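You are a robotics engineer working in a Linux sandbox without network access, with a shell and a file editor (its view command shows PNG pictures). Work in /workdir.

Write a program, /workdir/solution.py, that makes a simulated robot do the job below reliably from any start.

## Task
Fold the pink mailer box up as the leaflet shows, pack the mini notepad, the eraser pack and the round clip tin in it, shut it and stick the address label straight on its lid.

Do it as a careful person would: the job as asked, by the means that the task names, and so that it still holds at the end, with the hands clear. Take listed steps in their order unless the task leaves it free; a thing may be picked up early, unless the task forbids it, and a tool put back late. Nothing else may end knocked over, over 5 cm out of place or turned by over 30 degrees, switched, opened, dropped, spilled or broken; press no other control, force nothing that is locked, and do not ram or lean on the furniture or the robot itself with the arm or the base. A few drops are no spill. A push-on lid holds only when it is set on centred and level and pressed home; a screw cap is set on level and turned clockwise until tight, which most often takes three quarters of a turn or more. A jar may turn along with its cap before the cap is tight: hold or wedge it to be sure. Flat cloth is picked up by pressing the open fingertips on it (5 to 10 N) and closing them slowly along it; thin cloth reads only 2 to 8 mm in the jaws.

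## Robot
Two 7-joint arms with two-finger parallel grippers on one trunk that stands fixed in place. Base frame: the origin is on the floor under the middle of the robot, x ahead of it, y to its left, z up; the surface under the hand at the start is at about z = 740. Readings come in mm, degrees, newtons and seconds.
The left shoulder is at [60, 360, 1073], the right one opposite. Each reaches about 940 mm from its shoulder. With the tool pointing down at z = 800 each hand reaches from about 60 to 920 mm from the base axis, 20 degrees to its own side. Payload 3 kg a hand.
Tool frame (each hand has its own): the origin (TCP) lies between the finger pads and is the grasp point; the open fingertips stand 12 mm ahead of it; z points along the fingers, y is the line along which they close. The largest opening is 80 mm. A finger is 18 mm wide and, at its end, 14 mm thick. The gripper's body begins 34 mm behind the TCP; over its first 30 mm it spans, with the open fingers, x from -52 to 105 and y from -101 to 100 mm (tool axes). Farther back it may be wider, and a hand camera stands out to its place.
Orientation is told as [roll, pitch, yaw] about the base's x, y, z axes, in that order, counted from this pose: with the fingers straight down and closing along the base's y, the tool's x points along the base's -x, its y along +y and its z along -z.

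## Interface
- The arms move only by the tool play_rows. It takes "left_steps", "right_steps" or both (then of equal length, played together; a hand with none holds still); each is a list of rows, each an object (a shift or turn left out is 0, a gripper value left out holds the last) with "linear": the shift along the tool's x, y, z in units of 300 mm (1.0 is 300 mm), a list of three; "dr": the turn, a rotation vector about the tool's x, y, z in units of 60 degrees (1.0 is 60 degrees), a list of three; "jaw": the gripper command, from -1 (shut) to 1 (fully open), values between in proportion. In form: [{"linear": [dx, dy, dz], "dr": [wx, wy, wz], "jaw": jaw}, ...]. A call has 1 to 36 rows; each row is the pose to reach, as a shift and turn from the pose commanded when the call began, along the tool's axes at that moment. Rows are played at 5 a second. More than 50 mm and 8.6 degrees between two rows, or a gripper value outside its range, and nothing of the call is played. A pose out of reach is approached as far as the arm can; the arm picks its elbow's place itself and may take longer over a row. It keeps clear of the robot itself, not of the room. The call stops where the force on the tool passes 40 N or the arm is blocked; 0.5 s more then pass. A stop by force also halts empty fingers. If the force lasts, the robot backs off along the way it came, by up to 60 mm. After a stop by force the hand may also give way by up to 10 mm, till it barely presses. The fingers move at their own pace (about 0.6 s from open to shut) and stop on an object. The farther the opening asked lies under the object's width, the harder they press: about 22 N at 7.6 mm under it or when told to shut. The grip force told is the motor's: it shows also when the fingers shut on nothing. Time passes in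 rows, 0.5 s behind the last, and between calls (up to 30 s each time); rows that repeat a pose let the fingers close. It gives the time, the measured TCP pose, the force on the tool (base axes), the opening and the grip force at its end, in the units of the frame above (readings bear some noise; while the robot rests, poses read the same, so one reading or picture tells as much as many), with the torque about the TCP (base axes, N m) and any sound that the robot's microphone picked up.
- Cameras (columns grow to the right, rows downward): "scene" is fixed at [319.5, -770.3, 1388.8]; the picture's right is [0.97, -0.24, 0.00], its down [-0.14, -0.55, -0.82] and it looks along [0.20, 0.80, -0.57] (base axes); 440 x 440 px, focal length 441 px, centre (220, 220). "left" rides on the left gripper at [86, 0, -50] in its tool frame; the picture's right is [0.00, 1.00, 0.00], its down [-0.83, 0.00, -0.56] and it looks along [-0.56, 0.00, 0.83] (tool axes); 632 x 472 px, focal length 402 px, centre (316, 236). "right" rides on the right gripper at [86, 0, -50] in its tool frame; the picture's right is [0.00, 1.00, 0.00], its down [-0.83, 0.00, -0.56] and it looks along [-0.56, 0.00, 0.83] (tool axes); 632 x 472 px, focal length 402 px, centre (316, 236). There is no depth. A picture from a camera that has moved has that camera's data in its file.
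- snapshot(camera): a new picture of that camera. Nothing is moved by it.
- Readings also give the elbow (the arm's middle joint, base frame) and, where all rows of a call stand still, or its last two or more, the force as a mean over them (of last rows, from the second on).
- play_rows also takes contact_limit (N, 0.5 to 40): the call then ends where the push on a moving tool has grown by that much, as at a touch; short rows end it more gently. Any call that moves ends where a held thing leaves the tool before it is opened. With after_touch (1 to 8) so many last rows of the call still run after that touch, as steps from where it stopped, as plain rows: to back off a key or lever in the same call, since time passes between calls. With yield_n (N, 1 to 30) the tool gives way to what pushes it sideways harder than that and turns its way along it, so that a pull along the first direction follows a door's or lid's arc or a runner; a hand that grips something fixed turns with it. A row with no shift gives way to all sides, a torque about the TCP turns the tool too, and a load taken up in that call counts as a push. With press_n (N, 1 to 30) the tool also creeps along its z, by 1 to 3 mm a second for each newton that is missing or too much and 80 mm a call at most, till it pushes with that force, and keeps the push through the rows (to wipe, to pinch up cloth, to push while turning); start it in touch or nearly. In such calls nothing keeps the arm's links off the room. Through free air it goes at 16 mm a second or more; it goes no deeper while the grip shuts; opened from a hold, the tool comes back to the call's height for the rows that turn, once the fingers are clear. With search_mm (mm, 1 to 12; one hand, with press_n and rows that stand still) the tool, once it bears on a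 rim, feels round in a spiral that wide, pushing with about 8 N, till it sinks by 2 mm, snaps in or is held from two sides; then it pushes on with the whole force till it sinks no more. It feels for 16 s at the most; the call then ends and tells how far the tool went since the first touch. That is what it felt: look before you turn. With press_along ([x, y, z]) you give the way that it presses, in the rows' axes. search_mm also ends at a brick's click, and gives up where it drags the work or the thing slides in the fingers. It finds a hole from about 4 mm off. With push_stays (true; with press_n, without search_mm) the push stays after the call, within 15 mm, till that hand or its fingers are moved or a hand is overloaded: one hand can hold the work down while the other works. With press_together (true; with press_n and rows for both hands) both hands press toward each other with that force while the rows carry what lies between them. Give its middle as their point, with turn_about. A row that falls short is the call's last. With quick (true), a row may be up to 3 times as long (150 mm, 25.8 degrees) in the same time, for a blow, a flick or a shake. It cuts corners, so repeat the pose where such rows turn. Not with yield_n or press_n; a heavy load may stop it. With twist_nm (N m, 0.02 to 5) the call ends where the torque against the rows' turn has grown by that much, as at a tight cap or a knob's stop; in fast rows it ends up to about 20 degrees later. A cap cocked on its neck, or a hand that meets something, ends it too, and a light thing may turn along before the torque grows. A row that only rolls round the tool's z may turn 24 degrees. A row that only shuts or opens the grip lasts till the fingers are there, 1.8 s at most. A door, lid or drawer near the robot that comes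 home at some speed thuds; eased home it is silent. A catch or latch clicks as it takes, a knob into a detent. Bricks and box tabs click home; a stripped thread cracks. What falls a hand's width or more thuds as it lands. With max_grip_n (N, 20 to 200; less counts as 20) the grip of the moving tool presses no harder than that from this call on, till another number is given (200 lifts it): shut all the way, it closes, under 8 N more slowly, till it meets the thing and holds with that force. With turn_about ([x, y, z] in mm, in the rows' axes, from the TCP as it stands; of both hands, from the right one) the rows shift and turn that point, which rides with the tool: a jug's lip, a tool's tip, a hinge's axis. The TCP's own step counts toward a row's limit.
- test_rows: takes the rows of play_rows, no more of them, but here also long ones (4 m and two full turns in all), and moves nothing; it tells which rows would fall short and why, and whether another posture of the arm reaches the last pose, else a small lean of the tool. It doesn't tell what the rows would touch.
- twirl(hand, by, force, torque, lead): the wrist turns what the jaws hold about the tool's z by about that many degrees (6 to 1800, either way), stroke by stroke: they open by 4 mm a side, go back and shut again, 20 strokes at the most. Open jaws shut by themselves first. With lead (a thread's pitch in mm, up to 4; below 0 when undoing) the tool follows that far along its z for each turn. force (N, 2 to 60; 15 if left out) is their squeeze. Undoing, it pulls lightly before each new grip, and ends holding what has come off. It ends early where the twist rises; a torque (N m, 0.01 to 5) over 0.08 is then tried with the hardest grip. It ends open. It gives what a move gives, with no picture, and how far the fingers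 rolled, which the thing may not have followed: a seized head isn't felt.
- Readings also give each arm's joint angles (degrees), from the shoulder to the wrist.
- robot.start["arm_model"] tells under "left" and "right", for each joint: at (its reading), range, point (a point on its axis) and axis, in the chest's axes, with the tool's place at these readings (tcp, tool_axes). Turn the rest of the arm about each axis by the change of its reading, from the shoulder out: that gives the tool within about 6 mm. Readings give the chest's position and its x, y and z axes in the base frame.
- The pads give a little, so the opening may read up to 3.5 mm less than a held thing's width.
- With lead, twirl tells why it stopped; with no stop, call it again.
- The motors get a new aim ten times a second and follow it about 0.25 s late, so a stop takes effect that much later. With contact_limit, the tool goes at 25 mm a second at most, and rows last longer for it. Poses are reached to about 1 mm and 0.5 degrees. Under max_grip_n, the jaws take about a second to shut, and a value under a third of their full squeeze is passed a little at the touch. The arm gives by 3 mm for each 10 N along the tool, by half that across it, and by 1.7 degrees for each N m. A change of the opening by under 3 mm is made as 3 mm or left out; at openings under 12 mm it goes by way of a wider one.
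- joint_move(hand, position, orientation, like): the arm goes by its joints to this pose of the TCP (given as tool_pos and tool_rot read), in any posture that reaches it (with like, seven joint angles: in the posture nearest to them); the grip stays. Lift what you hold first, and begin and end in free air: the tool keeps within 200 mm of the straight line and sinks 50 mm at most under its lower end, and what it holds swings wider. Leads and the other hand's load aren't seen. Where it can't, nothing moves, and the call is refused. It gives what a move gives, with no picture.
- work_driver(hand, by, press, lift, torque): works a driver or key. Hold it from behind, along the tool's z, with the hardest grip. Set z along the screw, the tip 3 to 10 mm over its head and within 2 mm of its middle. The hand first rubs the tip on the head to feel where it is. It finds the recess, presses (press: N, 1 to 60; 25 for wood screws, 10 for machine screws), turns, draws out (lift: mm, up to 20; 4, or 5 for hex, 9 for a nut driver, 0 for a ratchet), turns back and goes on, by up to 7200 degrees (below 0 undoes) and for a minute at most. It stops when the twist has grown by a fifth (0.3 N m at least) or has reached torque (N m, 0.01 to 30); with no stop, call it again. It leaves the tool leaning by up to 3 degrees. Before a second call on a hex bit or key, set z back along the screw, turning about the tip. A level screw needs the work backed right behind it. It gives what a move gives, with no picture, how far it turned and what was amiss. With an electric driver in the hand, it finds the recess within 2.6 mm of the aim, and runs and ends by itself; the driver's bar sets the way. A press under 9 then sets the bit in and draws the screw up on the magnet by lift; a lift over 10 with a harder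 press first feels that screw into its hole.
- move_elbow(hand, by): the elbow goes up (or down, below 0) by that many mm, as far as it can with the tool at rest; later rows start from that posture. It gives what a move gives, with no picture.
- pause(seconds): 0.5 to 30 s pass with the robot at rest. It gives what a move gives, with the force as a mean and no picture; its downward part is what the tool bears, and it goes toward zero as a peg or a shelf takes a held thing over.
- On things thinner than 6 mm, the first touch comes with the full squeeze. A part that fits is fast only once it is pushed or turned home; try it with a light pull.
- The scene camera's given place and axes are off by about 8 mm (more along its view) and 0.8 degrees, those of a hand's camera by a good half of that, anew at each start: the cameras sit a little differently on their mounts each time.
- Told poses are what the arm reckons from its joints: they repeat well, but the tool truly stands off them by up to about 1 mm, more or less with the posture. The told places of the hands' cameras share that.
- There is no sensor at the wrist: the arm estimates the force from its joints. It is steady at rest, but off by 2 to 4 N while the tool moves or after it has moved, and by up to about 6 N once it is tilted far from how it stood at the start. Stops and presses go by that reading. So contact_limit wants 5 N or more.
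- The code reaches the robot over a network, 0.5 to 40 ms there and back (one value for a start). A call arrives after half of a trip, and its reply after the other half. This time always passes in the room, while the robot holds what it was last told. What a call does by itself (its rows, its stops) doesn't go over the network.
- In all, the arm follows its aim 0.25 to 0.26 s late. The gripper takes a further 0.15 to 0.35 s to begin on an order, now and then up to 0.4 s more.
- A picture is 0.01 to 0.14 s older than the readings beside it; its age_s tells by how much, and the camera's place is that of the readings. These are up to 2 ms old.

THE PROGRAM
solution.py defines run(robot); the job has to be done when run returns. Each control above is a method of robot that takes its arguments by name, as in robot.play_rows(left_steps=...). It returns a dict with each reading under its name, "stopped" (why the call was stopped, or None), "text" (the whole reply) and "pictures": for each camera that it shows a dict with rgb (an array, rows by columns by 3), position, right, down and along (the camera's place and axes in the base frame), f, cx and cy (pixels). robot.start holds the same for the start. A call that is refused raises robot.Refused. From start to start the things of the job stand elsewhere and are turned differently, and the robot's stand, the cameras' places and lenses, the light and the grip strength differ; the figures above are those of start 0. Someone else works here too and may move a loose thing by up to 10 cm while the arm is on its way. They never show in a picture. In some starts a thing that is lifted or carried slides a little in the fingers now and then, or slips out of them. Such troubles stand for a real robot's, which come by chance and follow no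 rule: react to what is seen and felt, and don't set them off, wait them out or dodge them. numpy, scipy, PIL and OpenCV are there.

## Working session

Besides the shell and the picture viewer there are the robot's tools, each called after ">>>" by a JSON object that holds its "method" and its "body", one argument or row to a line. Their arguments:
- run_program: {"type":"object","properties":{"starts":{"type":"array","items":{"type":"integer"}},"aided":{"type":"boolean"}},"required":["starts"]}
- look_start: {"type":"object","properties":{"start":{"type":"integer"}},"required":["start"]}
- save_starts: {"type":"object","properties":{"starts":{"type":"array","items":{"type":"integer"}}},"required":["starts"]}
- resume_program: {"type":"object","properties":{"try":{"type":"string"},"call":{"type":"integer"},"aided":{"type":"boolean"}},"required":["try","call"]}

Start 0 reads:
t: 0.0
left_tool_pos: [595.2, 332.6, 1070.3]
left_tool_rot: [0.0, 0.0, 0.0]
left_wrist_force: [0.0, 0.0, 0.0]
left_wrist_torque: [0.0, 0.0, 0.0]
left_width: 80.1
left_grasp_force: 0.1
left_joint angles: [2.5, -1.9, 0.5, 120.9, 0.0, 61.0, 2.9]
left_elbow: [132.1, 356.0, 1392.0]
right_tool_pos: [584.5, -173.6, 1008.1]
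right_tool_rot: [0.0, 0.0, 0.1]
right_wrist_force: [0.0, 0.0, 0.0]
right_wrist_torque: [0.0, 0.0, 0.0]
right_width: 80.1
right_grasp_force: 0.0
right_joint angles: [14.0, 5.4, 5.6, 121.5, -0.7, 53.1, 20.0]
right_elbow: [166.1, -325.1, 1379.9]
chest position: [-0.0, -0.0, 1073.0]
chest axes: [[1.0, 0.0004, 0.0], [-0.0004, 1.0, 0.0], [0.0, 0.0, 1.0]]
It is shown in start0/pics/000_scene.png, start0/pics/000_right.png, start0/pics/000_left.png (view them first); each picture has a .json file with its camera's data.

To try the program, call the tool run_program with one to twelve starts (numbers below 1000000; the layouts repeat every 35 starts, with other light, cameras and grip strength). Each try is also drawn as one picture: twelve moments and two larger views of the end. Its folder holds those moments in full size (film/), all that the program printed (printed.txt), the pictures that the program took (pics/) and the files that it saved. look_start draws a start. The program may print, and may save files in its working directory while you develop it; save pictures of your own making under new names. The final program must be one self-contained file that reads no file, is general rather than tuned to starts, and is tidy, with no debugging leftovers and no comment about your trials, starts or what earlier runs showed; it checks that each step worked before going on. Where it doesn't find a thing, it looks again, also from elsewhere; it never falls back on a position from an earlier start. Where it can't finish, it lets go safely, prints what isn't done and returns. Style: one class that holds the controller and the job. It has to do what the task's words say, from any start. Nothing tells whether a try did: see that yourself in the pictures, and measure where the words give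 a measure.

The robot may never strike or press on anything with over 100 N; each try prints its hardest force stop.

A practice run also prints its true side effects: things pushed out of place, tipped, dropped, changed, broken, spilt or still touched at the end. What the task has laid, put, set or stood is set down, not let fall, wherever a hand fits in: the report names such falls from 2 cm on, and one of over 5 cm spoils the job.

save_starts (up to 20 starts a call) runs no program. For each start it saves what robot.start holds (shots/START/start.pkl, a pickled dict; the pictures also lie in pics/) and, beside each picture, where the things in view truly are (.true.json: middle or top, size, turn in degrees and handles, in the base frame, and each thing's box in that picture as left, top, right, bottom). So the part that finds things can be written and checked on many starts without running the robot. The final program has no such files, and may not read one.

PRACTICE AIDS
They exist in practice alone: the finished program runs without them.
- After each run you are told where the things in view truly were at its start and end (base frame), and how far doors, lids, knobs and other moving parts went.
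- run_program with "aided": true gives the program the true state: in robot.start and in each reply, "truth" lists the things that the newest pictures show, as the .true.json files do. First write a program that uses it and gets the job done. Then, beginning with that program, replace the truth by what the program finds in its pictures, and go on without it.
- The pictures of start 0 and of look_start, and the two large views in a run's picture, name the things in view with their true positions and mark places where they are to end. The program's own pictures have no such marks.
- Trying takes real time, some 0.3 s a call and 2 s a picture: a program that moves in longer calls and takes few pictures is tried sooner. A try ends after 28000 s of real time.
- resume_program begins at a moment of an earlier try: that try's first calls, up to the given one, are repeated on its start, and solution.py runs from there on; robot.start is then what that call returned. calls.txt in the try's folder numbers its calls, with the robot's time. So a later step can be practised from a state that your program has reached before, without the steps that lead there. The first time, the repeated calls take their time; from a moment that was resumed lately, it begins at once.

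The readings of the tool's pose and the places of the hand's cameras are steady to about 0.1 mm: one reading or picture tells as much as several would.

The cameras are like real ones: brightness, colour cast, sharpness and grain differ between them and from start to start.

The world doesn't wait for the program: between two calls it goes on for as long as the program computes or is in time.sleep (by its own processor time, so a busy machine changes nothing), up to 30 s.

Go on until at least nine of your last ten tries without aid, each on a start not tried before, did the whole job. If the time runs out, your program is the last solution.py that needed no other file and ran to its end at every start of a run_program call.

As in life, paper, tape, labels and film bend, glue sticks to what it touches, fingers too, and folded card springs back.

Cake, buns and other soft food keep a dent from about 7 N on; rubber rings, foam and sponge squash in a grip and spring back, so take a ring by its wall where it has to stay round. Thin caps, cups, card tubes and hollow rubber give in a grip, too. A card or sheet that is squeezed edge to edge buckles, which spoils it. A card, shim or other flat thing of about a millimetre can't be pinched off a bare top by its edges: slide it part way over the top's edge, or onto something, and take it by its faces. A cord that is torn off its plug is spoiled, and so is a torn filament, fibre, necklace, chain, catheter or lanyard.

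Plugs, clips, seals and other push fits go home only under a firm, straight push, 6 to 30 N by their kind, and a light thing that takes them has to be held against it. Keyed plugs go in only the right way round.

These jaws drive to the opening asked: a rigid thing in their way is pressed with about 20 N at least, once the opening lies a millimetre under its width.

```bash
cd /workdir; ls -laR . | head -50; for f in start0/pics/*.json; do echo $f; cat $f; echo; done; nproc; free -g; python3 -c "import cv2, numpy, scipy; print(cv2.__version__, numpy.__version__, scipy.__version__)"
```

```text
.:
total 16
drwxr-xr-x  4 agent agent 4096 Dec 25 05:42 .
drwxr-xr-x 22 root  root  4096 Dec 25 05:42 ..
drwxr-xr-x  2 agent agent 4096 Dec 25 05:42 pics
drwxr-xr-x  3 agent agent 4096 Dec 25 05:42 start0

./pics:
total 8
drwxr-xr-x 2 agent agent 4096 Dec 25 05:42 .
drwxr-xr-x 4 agent agent 4096 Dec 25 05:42 ..

./start0:
total 12
drwxr-xr-x 3 agent agent 4096 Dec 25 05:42 .
drwxr-xr-x 4 agent agent 4096 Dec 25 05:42 ..
drwxr-xr-x 2 agent agent 4096 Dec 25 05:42 pics

./start0/pics:
total 1028
drwxr-xr-x 2 agent agent   4096 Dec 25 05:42 .
drwxr-xr-x 3 agent agent   4096 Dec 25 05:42 ..
-rw-r--r-- 1 agent agent    195 Jan  1  1970 000_left.json
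-rw-r--r-- 1 agent agent 363753 Jan  1  1970 000_left.png
-rw-r--r-- 1 agent agent    196 Jan  1  1970 000_right.json
-rw-r--r-- 1 agent agent 391467 Jan  1  1970 000_right.png
-rw-r--r-- 1 agent agent    196 Jan  1  1970 000_scene.json
-rw-r--r-- 1 agent agent 271034 Jan  1  1970 000_scene.png
start0/pics/000_left.json
{"position": [508.2, 332.3, 1120.7], "right": [-0.0007, 1.0, -0.0012], "down": [0.8275, 0.0013, 0.5616], "along": [0.5616, -0.0006, -0.8275], "f": 401.9, "cx": 316.0, "cy": 236.0, "age_s": 0.028}
start0/pics/000_right.json
{"position": [498.9, -172.9, 1060.5], "right": [-0.0009, 1.0, -0.0011], "down": [0.8273, 0.0013, 0.5618], "along": [0.5618, -0.0004, -0.8273], "f": 401.9, "cx": 316.0, "cy": 236.0, "age_s": 0.039}
start0/pics/000_scene.json
{"position": [319.5, -770.3, 1388.8], "right": [0.9703, -0.2417, 0.0], "down": [-0.1367, -0.549, -0.8246], "along": [0.1993, 0.8001, -0.5657], "f": 440.8, "cx": 220.0, "cy": 220.0, "age_s": 0.051}
2
               total        used        free      shared  buff/cache   available
Mem:               3           0           3           0           0           3
Swap:              0           0           0
4.12.0 2.3.5 1.16.1
```

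View /workdir/start0/pics/000_scene.png

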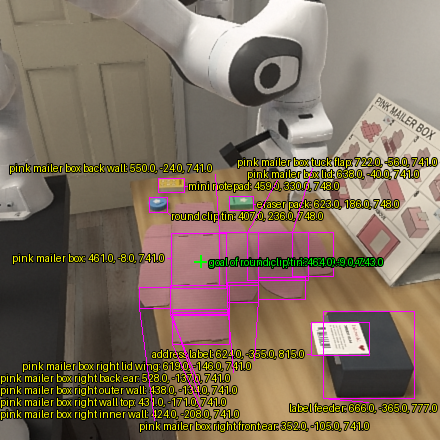

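View /workdir/start0/pics/000_right.png

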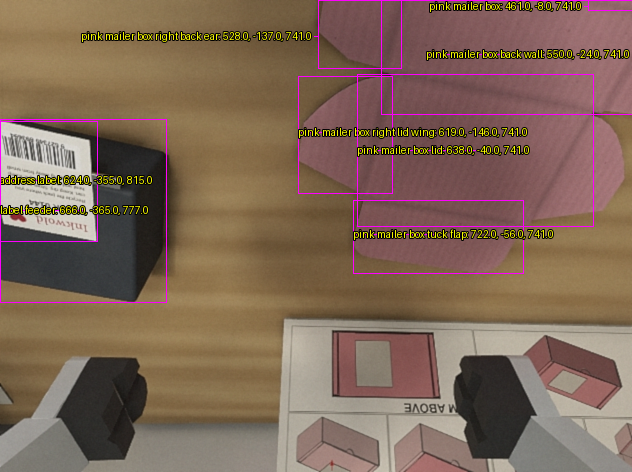

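View /workdir/start0/pics/000_left.png

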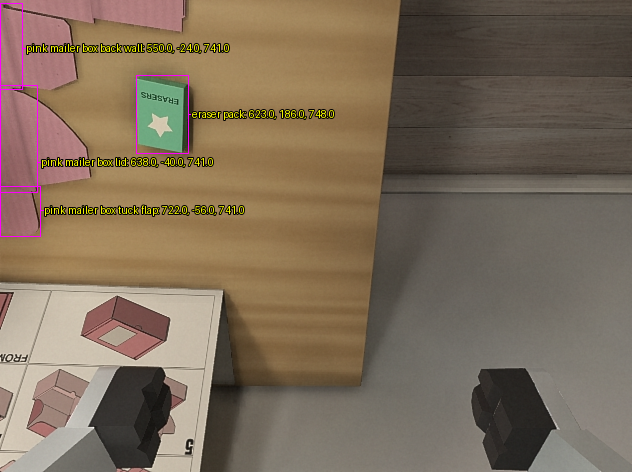

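>>> {"method": "save_starts", "body": {
  "starts": [0,1,2,3,4,5,6,7,8,9,10,11,12,13,14,15,16,17,18,19]
}}

```text
shots/0: start.pkl, pics/000_scene.true.json, pics/000_right.true.json, pics/000_left.true.json
shots/1: start.pkl, pics/000_scene.true.json, pics/000_right.true.json, pics/000_left.true.json
shots/2: start.pkl, pics/000_scene.true.json, pics/000_right.true.json, pics/000_left.true.json
shots/3: start.pkl, pics/000_scene.true.json, pics/000_right.true.json, pics/000_left.true.json
shots/4: start.pkl, pics/000_scene.true.json, pics/000_right.true.json, pics/000_left.true.json
shots/5: start.pkl, pics/000_scene.true.json, pics/000_right.true.json, pics/000_left.true.json
shots/6: start.pkl, pics/000_scene.true.json, pics/000_right.true.json, pics/000_left.true.json
shots/7: start.pkl, pics/000_scene.true.json, pics/000_right.true.json, pics/000_left.true.json
shots/8: start.pkl, pics/000_scene.true.json, pics/000_right.true.json, pics/000_left.true.json
shots/9: start.pkl, pics/000_scene.true.json, pics/000_right.true.json, pics/000_left.true.json
shots/10: start.pkl, pics/000_scene.true.json, pics/000_right.true.json, pics/000_left.true.json
shots/11: start.pkl, pics/000_scene.true.json, pics/000_right.true.json, pics/000_left.true.json
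shots/12: start.pkl, pics/000_scene.true.json, pics/000_right.true.json, pics/000_left.true.json
shots/13: start.pkl, pics/000_scene.true.json, pics/000_right.true.json, pics/000_left.true.json
shots/14: start.pkl, pics/000_scene.true.json, pics/000_right.true.json, pics/000_left.true.json
shots/15: start.pkl, pics/000_scene.true.json, pics/000_right.true.json, pics/000_left.true.json
shots/16: start.pkl, pics/000_scene.true.json, pics/000_right.true.json, pics/000_left.true.json
shots/17: start.pkl, pics/000_scene.true.json, pics/000_right.true.json, pics/000_left.true.json
shots/18: start.pkl, pics/000_scene.true.json, pics/000_right.true.json, pics/000_left.true.json
shots/19: start.pkl, pics/000_scene.true.json, pics/000_right.true.json, pics/000_left.true.json
```

```bash
cd /workdir; ls shots/0 shots/0/pics; cat shots/0/pics/000_scene.true.json; echo; python3 -c "
import pickle
d=pickle.load(open('shots/0/start.pkl','rb'))
for k,v in d.items():
    if k=='pictures':
        for c,p in v.items(): print(c,{kk:(vv if kk!='rgb' else vv.shape) for kk,vv in p.items()})
    else: print(k,':',v)
"
```

```text
shots/0:
pics
start.pkl

shots/0/pics:
000_left.json
000_left.png
000_left.true.json
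000_right.json
000_right.png
000_right.true.json
000_scene.json
000_scene.png
000_scene.true.json
{"time_s": 0.0, "things": [{"name": "pink mailer box", "centre": [461.0, -8.0, 741.0], "size": [186.0, 113.0, 3.0], "yaw": -100.0, "tilt": 0, "foot_top_z": [740.0, 743.0], "box": [171, 233, 226, 288]}, {"name": "mini notepad", "centre": [459.0, 330.0, 748.0], "size": [50.0, 72.0, 16.0], "yaw": -101.0, "tilt": 0, "foot_top_z": [740.0, 756.0], "box": [158, 178, 184, 192]}, {"name": "pink mailer box inside", "top": [464.0, -9.0, 743.0], "size": [142.0, 86.0], "yaw": -100.0}, {"name": "eraser pack", "centre": [623.0, 186.0, 748.0], "size": [42.0, 62.0, 16.0], "yaw": -102.0, "tilt": 0, "foot_top_z": [740.0, 756.0], "box": [229, 196, 253, 210]}, {"name": "round clip tin", "centre": [407.0, 236.0, 748.0], "size": [49.0, 49.0, 16.0], "yaw": 23.0, "tilt": 0, "foot_top_z": [740.0, 756.0], "box": [149, 197, 167, 212]}, {"name": "address label", "centre": [624.0, -355.0, 815.0], "size": [64.0, 80.0, 0.0], "yaw": -104.0, "tilt": 0, "foot_top_z": [815.0, 816.0], "box": [311, 322, 369, 355]}, {"name": "pink mailer box right lid wing", "centre": [619.0, -146.0, 741.0], "handles": [[624.0, -174.0, 741.0]], "moves": "turns", "axis": [-0.98, 0.18, 0.0], "pivot": [622.0, -121.0, 741.0], "now": 0.0, "shut_open": [90.0, 0.0], "box": [258, 277, 305, 299]}, {"name": "pink mailer box right back ear", "centre": [528.0, -137.0, 741.0], "handles": [[521.0, -155.0, 741.0]], "moves": "turns", "axis": [-0.98, 0.18, 0.0], "pivot": [535.0, -113.0, 741.0], "now": 0.0, "shut_open": [90.0, 0.0], "box": [227, 282, 258, 302]}, {"name": "pink mailer box lid", "centre": [638.0, -40.0, 741.0], "moves": "turns", "axis": [-0.18, -0.98, 0.0], "pivot": [584.0, -30.0, 741.0], "now": -0.0, "shut_open": [90.0, 0.0], "box":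 [247, 232, 308, 280]}, {"name": "pink mailer box right outer wall", "centre": [438.0, -134.0, 741.0], "moves": "turns", "axis": [-0.98, 0.18, 0.0], "pivot": [444.0, -100.0, 741.0], "now": -0.0, "shut_open": [90.0, 0.0], "box": [170, 285, 229, 314]}, {"name": "pink mailer box back wall", "centre": [550.0, -24.0, 741.0], "moves": "turns", "axis": [-0.18, -0.98, 0.0], "pivot": [516.0, -18.0, 741.0], "now": -0.0, "shut_open": [90.0, 0.0], "box": [219, 232, 258, 285]}, {"name": "pink mailer box right wall top", "centre": [431.0, -171.0, 741.0], "moves": "turns", "axis": [-0.98, 0.18, 0.0], "pivot": [431.0, -167.0, 741.0], "now": 0.0, "shut_open": [90.0, 0.0], "box": [172, 309, 227, 315]}, {"name": "label feeder", "centre": [666.0, -365.0, 777.0], "size": [120.0, 118.0, 75.0], "yaw": -104.0, "tilt": 0, "foot_top_z": [740.0, 815.0], "box": [323, 311, 414, 398]}, {"name": "pink mailer box right inner wall", "centre": [424.0, -208.0, 741.0], "handles": [[419.0, -233.0, 741.0]], "moves": "turns", "axis": [-0.98, 0.18, 0.0], "pivot": [430.0, -174.0, 741.0], "now": 0.0, "shut_open": [90.0, 0.0], "box": [172, 312, 229, 344]}, {"name": "pink mailer box tuck flap", "centre": [722.0, -56.0, 741.0], "handles": [[745.0, -60.0, 741.0]], "moves": "turns", "axis": [-0.18, -0.98, 0.0], "pivot": [692.0, -50.0, 741.0], "now": -0.0, "shut_open": [90.0, 0.0], "box": [292, 232, 333, 276]}, {"name": "pink mailer box right front ear", "centre": [352.0, -105.0, 741.0], "handles": [[352.0, -125.0, 741.0]], "moves": "turns", "axis": [-0.98, 0.18, 0.0], "pivot": [354.0, -80.0, 741.0], "now": -0.0, "shut_open": [90.0, 0.0], "box": [139, 287, 170, 308]}]}
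stopped : None
text : t: 0.0
left_tool_pos: [595.2, 332.6, 1070.3]
left_tool_rot: [0.0, 0.0, 0.0]
left_wrist_force: [0.0, 0.0, 0.0]
left_wrist_torque: [0.0, 0.0, 0.0]
left_width: 80.1
left_grasp_force: 0.1
left_joint angles: [2.5, -1.9, 0.5, 120.9, 0.0, 61.0, 2.9]
left_elbow: [132.1, 356.0, 1392.0]
right_tool_pos: [584.5, -173.6, 1008.1]
right_tool_rot: [0.0, 0.0, 0.1]
right_wrist_force: [0.0, 0.0, 0.0]
right_wrist_torque: [0.0, 0.0, 0.0]
right_width: 80.1
right_grasp_force: 0.0
right_joint angles: [14.0, 5.4, 5.6, 121.5, -0.7, 53.1, 20.0]
right_elbow: [166.1, -325.1, 1379.9]
chest position: [-0.0, -0.0, 1073.0]
chest axes: [[1.0, 0.0004, 0.0], [-0.0004, 1.0, 0.0], [0.0, 0.0, 1.0]]
t : 0.0
left_tool_pos : [595.2, 332.6, 1070.3]
left_tool_rot : [0.0, 0.0, 0.0]
left_wrist_force : [0.0, 0.0, 0.0]
left_wrist_torque : [0.0, 0.0, 0.0]
left_width : 80.1
left_grasp_force : 0.1
left_joint angles : [2.5, -1.9, 0.5, 120.9, 0.0, 61.0, 2.9]
left_elbow : [132.1, 356.0, 1392.0]
right_tool_pos : [584.5, -173.6, 1008.1]
right_tool_rot : [0.0, 0.0, 0.1]
right_wrist_force : [0.0, 0.0, 0.0]
right_wrist_torque : [0.0, 0.0, 0.0]
right_width : 80.1
right_grasp_force : 0.0
right_joint angles : [14.0, 5.4, 5.6, 121.5, -0.7, 53.1, 20.0]
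right_elbow : [166.1, -325.1, 1379.9]
chest position : [-0.0, -0.0, 1073.0]
chest axes : [[1.0, 0.0004, 0.0], [-0.0004, 1.0, 0.0], [0.0, 0.0, 1.0]]
scene {'position': array([ 319.5, -770.3, 1388.8]), 'right': array([ 0.9703, -0.2417,  0.    ]), 'down': array([-0.1367, -0.549 , -0.8246]), 'along': array([ 0.1993,  0.8001, -0.5657]), 'f': 440.8, 'cx': 220.0, 'cy': 220.0, 'age_s': 0.051, 'rgb': (440, 440, 3)}
right {'position': array([ 498.9, -172.9, 1060.5]), 'right': array([-9.0e-04,  1.0e+00, -1.1e-03]), 'down': array([0.8273, 0.0013, 0.5618]), 'along': array([ 5.618e-01, -4.000e-04, -8.273e-01]), 'f': 401.9, 'cx': 316.0, 'cy': 236.0, 'age_s': 0.039, 'rgb': (472, 632, 3)}
left {'position': array([ 508.2,  332.3, 1120.7]), 'right': array([-7.0e-04,  1.0e+00, -1.2e-03]), 'down': array([0.8275, 0.0013, 0.5616]), 'along': array([ 5.616e-01, -6.000e-04, -8.275e-01]), 'f': 401.9, 'cx': 316.0, 'cy': 236.0, 'age_s': 0.028, 'rgb': (472, 632, 3)}
arm_model : {'left': {'at': [2.45, -1.86, 0.49, 120.88, 0.04, 60.98, 2.95], 'range': [[-164.0, 164.0], [-99.0, 99.0], [-164.0, 164.0], [6.0, 174.0], [-164.0, 164.0], [-33.0, 179.0], [-209.0, 119.0]], 'point': [[60.0, 360.0, 0.0], [60.0, 360.0, 0.0], [49.8, 360.4, 315.8], [132.1, 356.2, 318.5], [507.4, 337.0, 204.3], [507.4, 337.0, 204.3], [595.3, 332.5, 97.3]], 'axis': [[0.0, 0.0, -1.0], [0.0428, 0.9991, 0.0], [0.0323, -0.0014, -0.9995], [0.0512, 0.9987, 0.0003], [-0.8733, 0.0447, 0.4852], [0.0509, 0.9987, -0.0003], [0.0001, 0.0003, 1.0]], 'slides': [False, False, False, False, False, False, False], 'tcp': [595.3, 332.4, -2.7], 'tool_axes': [[-1.0, -0.0005, 0.0001], [-0.0005, 1.0, -0.0003], [-0.0001, -0.0003, -1.0]]}, 'right': {'at': [14.03, 5.42, 5.63, 121.48, -0.67, 53.12, 20.0], 'range': [[-164.0, 164.0], [-99.0, 99.0], [-164.0, 164.0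], [6.0, 174.0], [-164.0, 164.0], [-33.0, 179.0], [-209.0, 119.0]], 'point': [[60.0, -360.0, 0.0], [60.0, -360.0, 0.0], [89.0, -352.8, 314.6], [166.3, -325.1, 306.8], [501.8, -203.8, 142.4], [501.8, -203.8, 142.4], [584.4, -173.7, 35.4]], 'axis': [[0.0, 0.0, 1.0], [-0.2425, 0.9702, 0.0], [0.0917, 0.0229, 0.9955], [-0.336, 0.9418, 0.0093], [0.7516, 0.274, -0.6001], [-0.3426, 0.9395, -0.0001], [0.0002, 0.0, -1.0]], 'slides': [False, False, False, False, False, False, False], 'tcp': [584.5, -173.7, -64.6], 'tool_axes': [[-1.0, -0.0006, -0.0002], [-0.0006, 1.0, 0.0], [0.0002, 0.0, -1.0]]}}
```

>>> {"method": "save_starts", "body": {
  "starts": [20,21,22,23,24,25,26,27,28,29,30,31,32,33,34]
}}

```text
shots/20: start.pkl, pics/000_scene.true.json, pics/000_right.true.json, pics/000_left.true.json
shots/21: start.pkl, pics/000_scene.true.json, pics/000_right.true.json, pics/000_left.true.json
shots/22: start.pkl, pics/000_scene.true.json, pics/000_right.true.json, pics/000_left.true.json
shots/23: start.pkl, pics/000_scene.true.json, pics/000_right.true.json, pics/000_left.true.json
shots/24: start.pkl, pics/000_scene.true.json, pics/000_right.true.json, pics/000_left.true.json
shots/25: start.pkl, pics/000_scene.true.json, pics/000_right.true.json, pics/000_left.true.json
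shots/26: start.pkl, pics/000_scene.true.json, pics/000_right.true.json, pics/000_left.true.json
shots/27: start.pkl, pics/000_scene.true.json, pics/000_right.true.json, pics/000_left.true.json
shots/28: start.pkl, pics/000_scene.true.json, pics/000_right.true.json, pics/000_left.true.json
shots/29: start.pkl, pics/000_scene.true.json, pics/000_right.true.json, pics/000_left.true.json
shots/30: start.pkl, pics/000_scene.true.json, pics/000_right.true.json, pics/000_left.true.json
shots/31: start.pkl, pics/000_scene.true.json, pics/000_right.true.json, pics/000_left.true.json
shots/32: start.pkl, pics/000_scene.true.json, pics/000_right.true.json, pics/000_left.true.json
shots/33: start.pkl, pics/000_scene.true.json, pics/000_right.true.json, pics/000_left.true.json
shots/34: start.pkl, pics/000_scene.true.json, pics/000_right.true.json, pics/000_left.true.json
```

```bash
cd /workdir; mkdir -p dev view; cat > dev/sheet.py <<'E'
import pickle, numpy as np, cv2
for g in range(3):
    ims=[]
    for s in range(g*12,g*12+12):
        if s>34: ims.append(np.zeros((440,440,3),np.uint8)); continue
        d=pickle.load(open(f'shots/{s}/start.pkl','rb'))
        im=d['pictures']['scene']['rgb'][:,:,::-1].copy()
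        cv2.putText(im,str(s),(5,25),0,0.8,(0,255,255),2)
        ims.append(im)
    cv2.imwrite(f'view/sheet{g}.png',np.vstack([np.hstack(ims[i*4:i*4+4]) for i in range(3)]))
E
python3 dev/sheet.py
cat > dev/tr.py <<'E'
import json,pickle
for s in range(35):
    th={}
    for c in ['scene','left','right']:
        for t in json.load(open(f'shots/{s}/pics/000_{c}.true.json'))['things']:
            th[t['name']]=t
    d=pickle.load(open(f'shots/{s}/start.pkl','rb'))
    print(s, 'scene',d['pictures']['scene']['position'], d['left_tool_pos'], d['right_tool_pos'])
    for n,t in th.items():
        if 'moves' not in t:
            print('    ',n,t.get('centre',t.get('top')),t['size'],t['yaw'])
E
python3 dev/tr.py
```

```text
0 scene [ 319.5 -770.3 1388.8] [595.2, 332.6, 1070.3] [584.5, -173.6, 1008.1]
     pink mailer box [461.0, -8.0, 741.0] [186.0, 113.0, 3.0] -100.0
     mini notepad [459.0, 330.0, 748.0] [50.0, 72.0, 16.0] -101.0
     pink mailer box inside [464.0, -9.0, 743.0] [142.0, 86.0] -100.0
     eraser pack [623.0, 186.0, 748.0] [42.0, 62.0, 16.0] -102.0
     round clip tin [407.0, 236.0, 748.0] [49.0, 49.0, 16.0] 23.0
     address label [624.0, -355.0, 815.0] [64.0, 80.0, 0.0] -104.0
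     label feeder [666.0, -365.0, 777.0] [120.0, 118.0, 75.0] -104.0
1 scene [ 425.7 -714.8 1458.1] [578.1, 213.9, 1025.4] [630.3, -257.8, 1075.8]
     pink mailer box [607.0, -60.0, 741.0] [186.0, 113.0, 3.0] -117.0
     mini notepad [726.0, 217.0, 748.0] [50.0, 72.0, 16.0] -160.0
     pink mailer box inside [611.0, -61.0, 743.0] [142.0, 86.0] -117.0
     eraser pack [854.0, 203.0, 748.0] [42.0, 62.0, 16.0] -130.0
     round clip tin [612.0, 246.0, 748.0] [49.0, 49.0, 16.0] 17.0
     address label [666.0, -373.0, 815.0] [64.0, 80.0, 0.0] -113.0
     label feeder [706.0, -389.0, 777.0] [120.0, 118.0, 75.0] -113.0
2 scene [  -3.6  978.8 2208.7] [453.2, 336.2, 1083.7] [547.5, -92.2, 979.0]
     pink mailer box [468.0, 29.0, 741.0] [186.0, 113.0, 3.0] -83.0
     mini notepad [643.0, 296.0, 748.0] [50.0, 72.0, 16.0] -14.0
     pink mailer box inside [472.0, 29.0, 743.0] [142.0, 86.0] -83.0
     eraser pack [541.0, 234.0, 748.0] [42.0, 62.0, 16.0] -27.0
     round clip tin [554.0, 346.0, 748.0] [49.0, 49.0, 16.0] -68.0
     address label [381.0, -371.0, 815.0] [64.0, 80.0, 0.0] -106.0
3 scene [ 337.3 -770.4 1583.2] [513.1, 151.2, 1028.8] [540.0, -243.1, 999.5]
     pink mailer box [527.0, -134.0, 741.0] [186.0, 113.0, 3.0] -106.0
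     mini notepad [455.0, 222.0, 748.0] [50.0, 72.0, 16.0] -132.0
     pink mailer box inside [530.0, -135.0, 743.0] [142.0, 86.0] -106.0
     eraser pack [646.0, 189.0, 748.0] [42.0, 62.0, 16.0] -21.0
     round clip tin [415.0, 117.0, 748.0] [49.0, 49.0, 16.0] 98.0
     address label [465.0, -511.0, 815.0] [64.0, 80.0, 0.0] -55.0
4 scene [  109.6 -1178.7  1555.8] [608.2, 221.1, 1059.3] [604.5, -284.3, 1078.0]
     pink mailer box [485.0, -124.0, 741.0] [186.0, 113.0, 3.0] -83.0
     mini notepad [496.0, 203.0, 748.0] [50.0, 72.0, 16.0] -99.0
     pink mailer box inside [489.0, -123.0, 743.0] [142.0, 86.0] -83.0
     eraser pack [607.0, 85.0, 748.0] [42.0, 62.0, 16.0] 178.0
     round clip tin [615.0, 170.0, 748.0] [49.0, 49.0, 16.0] 17.0
     address label [404.0, -464.0, 815.0] [64.0, 80.0, 0.0] -64.0
     label feeder [443.0, -445.0, 777.0] [120.0, 118.0, 75.0] -64.0
5 scene [ -32.1 -996.5 1525.6] [589.7, 206.1, 994.0] [479.7, -239.3, 1024.6]
     pink mailer box [676.0, -78.0, 741.0] [186.0, 113.0, 3.0] 67.0
     mini notepad [508.0, 203.0, 748.0] [50.0, 72.0, 16.0] -170.0
     pink mailer box inside [672.0, -76.0, 743.0] [142.0, 86.0] 67.0
     eraser pack [639.0, 189.0, 748.0] [42.0, 62.0, 16.0] -141.0
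     round clip tin [583.0, 298.0, 748.0] [49.0, 49.0, 16.0] 24.0
     address label [580.0, -450.0, 815.0] [64.0, 80.0, 0.0] -72.0
6 scene [ 358.1 -806.8 1542. ] [561.5, 216.7, 1056.8] [575.5, -258.8, 1022.3]
     pink mailer box [519.0, -132.0, 741.0] [186.0, 113.0, 3.0] -103.0
     mini notepad [472.0, 183.0, 748.0] [50.0, 72.0, 16.0] 111.0
     pink mailer box inside [523.0, -133.0, 743.0] [142.0, 86.0] -103.0
     eraser pack [689.0, 28.0, 748.0] [42.0, 62.0, 16.0] 160.0
     round clip tin [655.0, 176.0, 748.0] [49.0, 49.0, 16.0] -87.0
     address label [595.0, -470.0, 815.0] [64.0, 80.0, 0.0] -111.0
     label feeder [635.0, -486.0, 777.0] [120.0, 118.0, 75.0] -111.0
7 scene [ 537.7 -644.7 1363.9] [483.8, 318.1, 1033.5] [501.5, -117.1, 1065.6]
     pink mailer box [524.0, -4.0, 741.0] [186.0, 113.0, 3.0] -93.0
     mini notepad [581.0, 305.0, 748.0] [50.0, 72.0, 16.0] 60.0
     pink mailer box inside [528.0, -4.0, 743.0] [142.0, 86.0] -93.0
     eraser pack [679.0, 272.0, 748.0] [42.0, 62.0, 16.0] 94.0
     round clip tin [833.0, 225.0, 748.0] [49.0, 49.0, 16.0] 26.0
     address label [669.0, -231.0, 815.0] [64.0, 80.0, 0.0] -119.0
8 scene [ 216.4  715.3 1381.9] [452.3, 260.8, 1066.4] [587.3, -109.3, 994.8]
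     pink mailer box [549.0, 32.0, 741.0] [186.0, 113.0, 3.0] -95.0
     mini notepad [450.0, 258.0, 748.0] [50.0, 72.0, 16.0] 84.0
     pink mailer box inside [552.0, 32.0, 743.0] [142.0, 86.0] -95.0
     eraser pack [564.0, 338.0, 748.0] [42.0, 62.0, 16.0] 161.0
     round clip tin [657.0, 287.0, 748.0] [49.0, 49.0, 16.0] -43.0
     address label [492.0, -337.0, 815.0] [64.0, 80.0, 0.0] -88.0
     label feeder [535.0, -335.0, 777.0] [120.0, 118.0, 75.0] -88.0
9 scene [ 104.5 -958.9 1679.8] [488.3, 231.2, 1083.7] [497.0, -131.9, 1076.0]
     pink mailer box [622.0, -51.0, 741.0] [186.0, 113.0, 3.0] -27.0
     mini notepad [458.0, 173.0, 748.0] [50.0, 72.0, 16.0] 57.0
     pink mailer box inside [623.0, -47.0, 743.0] [142.0, 86.0] -27.0
     eraser pack [820.0, 278.0, 748.0] [42.0, 62.0, 16.0] 12.0
     round clip tin [523.0, 284.0, 748.0] [49.0, 49.0, 16.0] 108.0
     address label [662.0, -371.0, 815.0] [64.0, 80.0, 0.0] -127.0
10 scene [   5.7 -908.5 1535.8] [516.0, 303.0, 1065.7] [517.7, -206.2, 981.9]
     pink mailer box [529.0, -13.0, 741.0] [186.0, 113.0, 3.0] -56.0
     mini notepad [557.0, 238.0, 748.0] [50.0, 72.0, 16.0] 174.0
     pink mailer box inside [532.0, -10.0, 743.0] [142.0, 86.0] -56.0
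     eraser pack [742.0, 262.0, 748.0] [42.0, 62.0, 16.0] 109.0
     round clip tin [639.0, 258.0, 748.0] [49.0, 49.0, 16.0] -6.0
     address label [621.0, -371.0, 815.0] [64.0, 80.0, 0.0] -71.0
     label feeder [662.0, -357.0, 777.0] [120.0, 118.0, 75.0] -71.0
11 scene [ 345.2 -663.4 1573. ] [557.0, 188.2, 1025.9] [570.3, -203.9, 990.4]
     pink mailer box [472.0, -76.0, 741.0] [186.0, 113.0, 3.0] -113.0
     mini notepad [436.0, 157.0, 748.0] [50.0, 72.0, 16.0] 2.0
     pink mailer box inside [476.0, -77.0, 743.0] [142.0, 86.0] -113.0
     eraser pack [727.0, 188.0, 748.0] [42.0, 62.0, 16.0] -33.0
     round clip tin [527.0, 208.0, 748.0] [49.0, 49.0, 16.0] 122.0
     address label [592.0, -417.0, 815.0] [64.0, 80.0, 0.0] -71.0
     label feeder [632.0, -403.0, 777.0] [120.0, 118.0, 75.0] -71.0
12 scene [ 175.6  -69.1 1774.4] [522.3, 274.6, 983.2] [655.8, -230.3, 1082.9]
     pink mailer box [517.0, -5.0, 741.0] [186.0, 113.0, 3.0] -96.0
     mini notepad [710.0, 215.0, 748.0] [50.0, 72.0, 16.0] 125.0
     pink mailer box inside [521.0, -5.0, 743.0] [142.0, 86.0] -96.0
     eraser pack [719.0, 319.0, 748.0] [42.0, 62.0, 16.0] 36.0
     round clip tin [494.0, 319.0, 748.0] [49.0, 49.0, 16.0] 13.0
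     address label [450.0, -398.0, 815.0] [64.0, 80.0, 0.0] -74.0
     label feeder [491.0, -386.0, 777.0] [120.0, 118.0, 75.0] -74.0
13 scene [  53.9 -786.6 1388.7] [518.6, 202.5, 1045.9] [504.5, -294.1, 1057.1]
     pink mailer box [487.0, -73.0, 741.0] [186.0, 113.0, 3.0] -109.0
     mini notepad [689.0, 95.0, 748.0] [50.0, 72.0, 16.0] -141.0
     pink mailer box inside [491.0, -74.0, 743.0] [142.0, 86.0] -109.0
     eraser pack [711.0, 227.0, 748.0] [42.0, 62.0, 16.0] 167.0
     round clip tin [424.0, 213.0, 748.0] [49.0, 49.0, 16.0] -21.0
     address label [444.0, -475.0, 815.0] [64.0, 80.0, 0.0] -110.0
     label feeder [485.0, -490.0, 777.0] [120.0, 118.0, 75.0] -110.0
14 scene [-225.4 1125.1 1915.2] [466.4, 322.9, 1015.3] [628.4, -161.5, 1065.1]
     pink mailer box [633.0, -19.0, 741.0] [186.0, 113.0, 3.0] 40.0
     mini notepad [596.0, 362.0, 748.0] [50.0, 72.0, 16.0] 118.0
     pink mailer box inside [631.0, -16.0, 743.0] [142.0, 86.0] 40.0
     eraser pack [772.0, 322.0, 748.0] [42.0, 62.0, 16.0] 80.0
     round clip tin [719.0, 391.0, 748.0] [49.0, 49.0, 16.0] 179.0
     address label [505.0, -291.0, 815.0] [64.0, 80.0, 0.0] -93.0
     label feeder [548.0, -293.0, 777.0] [120.0, 118.0, 75.0] -93.0
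15 scene [ 331.8   92.7 1789.3] [535.5, 275.3, 1007.7] [639.8, -183.3, 1000.7]
     pink mailer box [444.0, -76.0, 741.0] [186.0, 113.0, 3.0] -79.0
     mini notepad [409.0, 284.0, 748.0] [50.0, 72.0, 16.0] -18.0
     pink mailer box inside [448.0, -75.0, 743.0] [142.0, 86.0] -79.0
     eraser pack [524.0, 238.0, 748.0] [42.0, 62.0, 16.0] 10.0
     round clip tin [600.0, 214.0, 748.0] [49.0, 49.0, 16.0] -18.0
     address label [593.0, -345.0, 815.0] [64.0, 80.0, 0.0] -61.0
     label feeder [630.0, -324.0, 777.0] [120.0, 118.0, 75.0] -61.0
     leaflet [881.0, -78.0, 873.0] [420.0, 193.0, 265.0] -90.0
16 scene [ 219.6 -826.9 1427.5] [544.7, 220.3, 1019.4] [547.5, -185.0, 1068.2]
     pink mailer box [574.0, -11.0, 741.0] [186.0, 113.0, 3.0] -97.0
     mini notepad [478.0, 208.0, 748.0] [50.0, 72.0, 16.0] -14.0
     pink mailer box inside [578.0, -12.0, 743.0] [142.0, 86.0] -97.0
     eraser pack [725.0, 197.0, 748.0] [42.0, 62.0, 16.0] 153.0
     round clip tin [582.0, 271.0, 748.0] [49.0, 49.0, 16.0] 87.0
     address label [490.0, -463.0, 815.0] [64.0, 80.0, 0.0] -122.0
17 scene [  39.9 -697.4 1448.5] [629.6, 164.7, 995.0] [538.7, -343.4, 1075.4]
     pink mailer box [435.0, -124.0, 741.0] [186.0, 113.0, 3.0] -78.0
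     mini notepad [356.0, 172.0, 748.0] [50.0, 72.0, 16.0] -175.0
     pink mailer box inside [439.0, -123.0, 743.0] [142.0, 86.0] -78.0
     eraser pack [742.0, 104.0, 748.0] [42.0, 62.0, 16.0] -81.0
     round clip tin [556.0, 148.0, 748.0] [49.0, 49.0, 16.0] 129.0
     address label [571.0, -378.0, 815.0] [64.0, 80.0, 0.0] -113.0
     label feeder [611.0, -395.0, 777.0] [120.0, 118.0, 75.0] -113.0
18 scene [ 405.  -670.2 1444.2] [509.9, 321.1, 1035.0] [571.5, -145.8, 1058.3]
     pink mailer box [592.0, 18.0, 741.0] [186.0, 113.0, 3.0] 0.0
     mini notepad [450.0, 308.0, 748.0] [50.0, 72.0, 16.0] -63.0
     pink mailer box inside [592.0, 22.0, 743.0] [142.0, 86.0] 0.0
     eraser pack [682.0, 326.0, 748.0] [42.0, 62.0, 16.0] -141.0
     round clip tin [384.0, 214.0, 748.0] [49.0, 49.0, 16.0] 74.0
     address label [567.0, -299.0, 815.0] [64.0, 80.0, 0.0] -128.0
     label feeder [600.0, -326.0, 777.0] [120.0, 118.0, 75.0] -128.0
19 scene [ 288.4 -805.3 1369.5] [507.5, 150.9, 996.2] [597.4, -298.4, 1047.2]
     pink mailer box [578.0, -87.0, 741.0] [186.0, 113.0, 3.0] -104.0
     mini notepad [594.0, 217.0, 748.0] [50.0, 72.0, 16.0] -71.0
     pink mailer box inside [582.0, -88.0, 743.0] [142.0, 86.0] -104.0
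     eraser pack [778.0, 231.0, 748.0] [42.0, 62.0, 16.0] -25.0
     round clip tin [753.0, 97.0, 748.0] [49.0, 49.0, 16.0] -21.0
     address label [723.0, -440.0, 815.0] [64.0, 80.0, 0.0] -65.0
20 scene [ 353.3 -818.8 1379.2] [644.5, 239.4, 1044.5] [571.8, -277.0, 1012.7]
     pink mailer box [506.0, -133.0, 741.0] [186.0, 113.0, 3.0] -66.0
     mini notepad [390.0, 201.0, 748.0] [50.0, 72.0, 16.0] 73.0
     pink mailer box inside [509.0, -132.0, 743.0] [142.0, 86.0] -66.0
     eraser pack [645.0, 253.0, 748.0] [42.0, 62.0, 16.0] 128.0
     round clip tin [572.0, 141.0, 748.0] [49.0, 49.0, 16.0] -8.0
     address label [424.0, -368.0, 815.0] [64.0, 80.0, 0.0] -117.0
     label feeder [463.0, -388.0, 777.0] [120.0, 118.0, 75.0] -117.0
21 scene [ 390.   211.3 1776.9] [514.6, 315.4, 1074.4] [647.1, -162.0, 1020.8]
     pink mailer box [501.0, -19.0, 741.0] [186.0, 113.0, 3.0] -100.0
     mini notepad [522.0, 286.0, 748.0] [50.0, 72.0, 16.0] -48.0
     pink mailer box inside [505.0, -19.0, 743.0] [142.0, 86.0] -100.0
     eraser pack [691.0, 195.0, 748.0] [42.0, 62.0, 16.0] 33.0
     round clip tin [640.0, 283.0, 748.0] [49.0, 49.0, 16.0] 158.0
     address label [487.0, -366.0, 815.0] [64.0, 80.0, 0.0] -103.0
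     label feeder [528.0, -376.0, 777.0] [120.0, 118.0, 75.0] -103.0
22 scene [1.0000e-01 6.7370e+02 1.3715e+03] [569.6, 352.6, 1070.1] [519.6, -125.4, 1022.8]
     pink mailer box [576.0, 83.0, 741.0] [186.0, 113.0, 3.0] -90.0
     mini notepad [476.0, 384.0, 748.0] [50.0, 72.0, 16.0] 124.0
     pink mailer box inside [580.0, 83.0, 743.0] [142.0, 86.0] -90.0
     eraser pack [598.0, 383.0, 748.0] [42.0, 62.0, 16.0] 130.0
     round clip tin [684.0, 275.0, 748.0] [49.0, 49.0, 16.0] -15.0
     address label [457.0, -329.0, 815.0] [64.0, 80.0, 0.0] -93.0
     label feeder [500.0, -331.0, 777.0] [120.0, 118.0, 75.0] -93.0
23 scene [ 366.4  995.7 1671.2] [531.8, 271.1, 1046.7] [666.3, -149.8, 1060.5]
     pink mailer box [529.0, 17.0, 741.0] [186.0, 113.0, 3.0] -96.0
     mini notepad [818.0, 337.0, 748.0] [50.0, 72.0, 16.0] 138.0
     pink mailer box inside [533.0, 17.0, 743.0] [142.0, 86.0] -96.0
     eraser pack [674.0, 204.0, 748.0] [42.0, 62.0, 16.0] -122.0
     round clip tin [522.0, 308.0, 748.0] [49.0, 49.0, 16.0] -121.0
     label feeder [533.0, -311.0, 777.0] [120.0, 118.0, 75.0] -59.0
24 scene [   96.9 -1077.3  1630.7] [481.1, 310.0, 1005.0] [498.8, -159.3, 984.5]
     pink mailer box [543.0, -48.0, 741.0] [186.0, 113.0, 3.0] 40.0
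     mini notepad [353.0, 287.0, 748.0] [50.0, 72.0, 16.0] -81.0
     pink mailer box inside [540.0, -45.0, 743.0] [142.0, 86.0] 40.0
     eraser pack [637.0, 267.0, 748.0] [42.0, 62.0, 16.0] -80.0
     round clip tin [475.0, 289.0, 748.0] [49.0, 49.0, 16.0] -154.0
     address label [389.0, -393.0, 815.0] [64.0, 80.0, 0.0] -50.0
     label feeder [422.0, -365.0, 777.0] [120.0, 118.0, 75.0] -50.0
25 scene [ 915.5 -809.5 1345.6] [533.9, 266.1, 978.4] [475.1, -222.6, 1028.3]
     pink mailer box [585.0, -23.0, 741.0] [186.0, 113.0, 3.0] -62.0
     mini notepad [358.0, 103.0, 748.0] [50.0, 72.0, 16.0] -159.0
     pink mailer box inside [588.0, -21.0, 743.0] [142.0, 86.0] -62.0
     eraser pack [609.0, 233.0, 748.0] [42.0, 62.0, 16.0] -92.0
     round clip tin [496.0, 294.0, 748.0] [49.0, 49.0, 16.0] 164.0
     address label [868.0, -317.0, 815.0] [64.0, 80.0, 0.0] -74.0
26 scene [ 404.5 -785.6 1386. ] [532.4, 268.0, 976.9] [642.9, -162.2, 1071.4]
     pink mailer box [542.0, -19.0, 741.0] [186.0, 113.0, 3.0] -93.0
     mini notepad [457.0, 250.0, 748.0] [50.0, 72.0, 16.0] -68.0
     pink mailer box inside [546.0, -19.0, 743.0] [142.0, 86.0] -93.0
     eraser pack [552.0, 320.0, 748.0] [42.0, 62.0, 16.0] 55.0
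     round clip tin [728.0, 329.0, 748.0] [49.0, 49.0, 16.0] 83.0
     address label [541.0, -384.0, 815.0] [64.0, 80.0, 0.0] -104.0
27 scene [-124.7 1251.4 1733. ] [526.8, 229.1, 1048.4] [497.0, -224.1, 1052.7]
     pink mailer box [551.0, -53.0, 741.0] [186.0, 113.0, 3.0] -91.0
     mini notepad [511.0, 276.0, 748.0] [50.0, 72.0, 16.0] -166.0
     pink mailer box inside [555.0, -53.0, 743.0] [142.0, 86.0] -91.0
     eraser pack [652.0, 264.0, 748.0] [42.0, 62.0, 16.0] -6.0
     round clip tin [430.0, 264.0, 748.0] [49.0, 49.0, 16.0] 22.0
     address label [471.0, -381.0, 815.0] [64.0, 80.0, 0.0] -109.0
     label feeder [511.0, -395.0, 777.0] [120.0, 118.0, 75.0] -109.0
28 scene [ 384.2 -237.9 1788. ] [545.1, 432.4, 976.7] [653.0, -183.9, 1044.8]
     pink mailer box [523.0, 52.0, 741.0] [186.0, 113.0, 3.0] -78.0
     mini notepad [476.0, 354.0, 748.0] [50.0, 72.0, 16.0] 33.0
     pink mailer box inside [527.0, 53.0, 743.0] [142.0, 86.0] -78.0
     eraser pack [672.0, 349.0, 748.0] [42.0, 62.0, 16.0] -129.0
     round clip tin [798.0, 330.0, 748.0] [49.0, 49.0, 16.0] 28.0
     address label [506.0, -353.0, 815.0] [64.0, 80.0, 0.0] -69.0
     label feeder [546.0, -338.0, 777.0] [120.0, 118.0, 75.0] -69.0
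29 scene [ -231.  -1239.   1829.4] [620.3, 178.4, 1030.8] [420.6, -312.9, 1062.4]
     pink mailer box [553.0, -179.0, 741.0] [186.0, 113.0, 3.0] -35.0
     mini notepad [498.0, 231.0, 748.0] [50.0, 72.0, 16.0] -156.0
     pink mailer box inside [556.0, -175.0, 743.0] [142.0, 86.0] -35.0
     eraser pack [556.0, 132.0, 748.0] [42.0, 62.0, 16.0] 164.0
     round clip tin [425.0, 36.0, 748.0] [49.0, 49.0, 16.0] 16.0
     address label [486.0, -442.0, 815.0] [64.0, 80.0, 0.0] -87.0
     label feeder [529.0, -440.0, 777.0] [120.0, 118.0, 75.0] -87.0
30 scene [ 426.6 -620.2 1366.6] [555.3, 379.1, 1033.3] [657.1, -144.0, 1043.5]
     pink mailer box [548.0, -22.0, 741.0] [186.0, 113.0, 3.0] -83.0
     mini notepad [552.0, 288.0, 748.0] [50.0, 72.0, 16.0] -109.0
     pink mailer box inside [552.0, -21.0, 743.0] [142.0, 86.0] -83.0
     eraser pack [716.0, 242.0, 748.0] [42.0, 62.0, 16.0] -175.0
     round clip tin [653.0, 349.0, 748.0] [49.0, 49.0, 16.0] 105.0
     address label [665.0, -225.0, 815.0] [64.0, 80.0, 0.0] -99.0
     label feeder [708.0, -232.0, 777.0] [120.0, 118.0, 75.0] -99.0
31 scene [ 346.3 -833.9 1436. ] [626.0, 212.1, 1004.8] [489.1, -236.3, 1042.6]
     pink mailer box [558.0, -160.0, 741.0] [186.0, 113.0, 3.0] -98.0
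     mini notepad [495.0, 79.0, 748.0] [50.0, 72.0, 16.0] -114.0
     pink mailer box inside [562.0, -161.0, 743.0] [142.0, 86.0] -98.0
     eraser pack [585.0, 172.0, 748.0] [42.0, 62.0, 16.0] 176.0
     round clip tin [714.0, 140.0, 748.0] [49.0, 49.0, 16.0] 112.0
     address label [557.0, -497.0, 815.0] [64.0, 80.0, 0.0] -76.0
32 scene [ 265.3 -687.9 1488.9] [473.0, 265.1, 1020.3] [646.8, -151.2, 1056.5]
     pink mailer box [571.0, -13.0, 741.0] [186.0, 113.0, 3.0] -105.0
     mini notepad [865.0, 240.0, 748.0] [50.0, 72.0, 16.0] 6.0
     pink mailer box inside [574.0, -14.0, 743.0] [142.0, 86.0] -105.0
     eraser pack [724.0, 326.0, 748.0] [42.0, 62.0, 16.0] 47.0
     round clip tin [551.0, 314.0, 748.0] [49.0, 49.0, 16.0] -68.0
     address label [534.0, -371.0, 815.0] [64.0, 80.0, 0.0] -57.0
33 scene [-141.9 1229.4 1725.1] [457.2, 316.9, 1057.5] [616.8, -175.5, 983.5]
     pink mailer box [563.0, 59.0, 741.0] [186.0, 113.0, 3.0] -108.0
     mini notepad [533.0, 319.0, 748.0] [50.0, 72.0, 16.0] 60.0
     pink mailer box inside [567.0, 58.0, 743.0] [142.0, 86.0] -108.0
     eraser pack [797.0, 307.0, 748.0] [42.0, 62.0, 16.0] 86.0
     round clip tin [761.0, 204.0, 748.0] [49.0, 49.0, 16.0] -128.0
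     address label [587.0, -400.0, 815.0] [64.0, 80.0, 0.0] -64.0
     label feeder [626.0, -381.0, 777.0] [120.0, 118.0, 75.0] -64.0
34 scene [ 196.7 -694.1 1497.4] [556.3, 258.7, 1015.4] [496.9, -174.2, 991.5]
     pink mailer box [492.0, -92.0, 741.0] [186.0, 113.0, 3.0] -99.0
     mini notepad [414.0, 180.0, 748.0] [50.0, 72.0, 16.0] 5.0
     pink mailer box inside [496.0, -93.0, 743.0] [142.0, 86.0] -99.0
     eraser pack [631.0, 190.0, 748.0] [42.0, 62.0, 16.0] 38.0
     round clip tin [460.0, 284.0, 748.0] [49.0, 49.0, 16.0] -24.0
     address label [546.0, -434.0, 815.0] [64.0, 80.0, 0.0] -86.0
```

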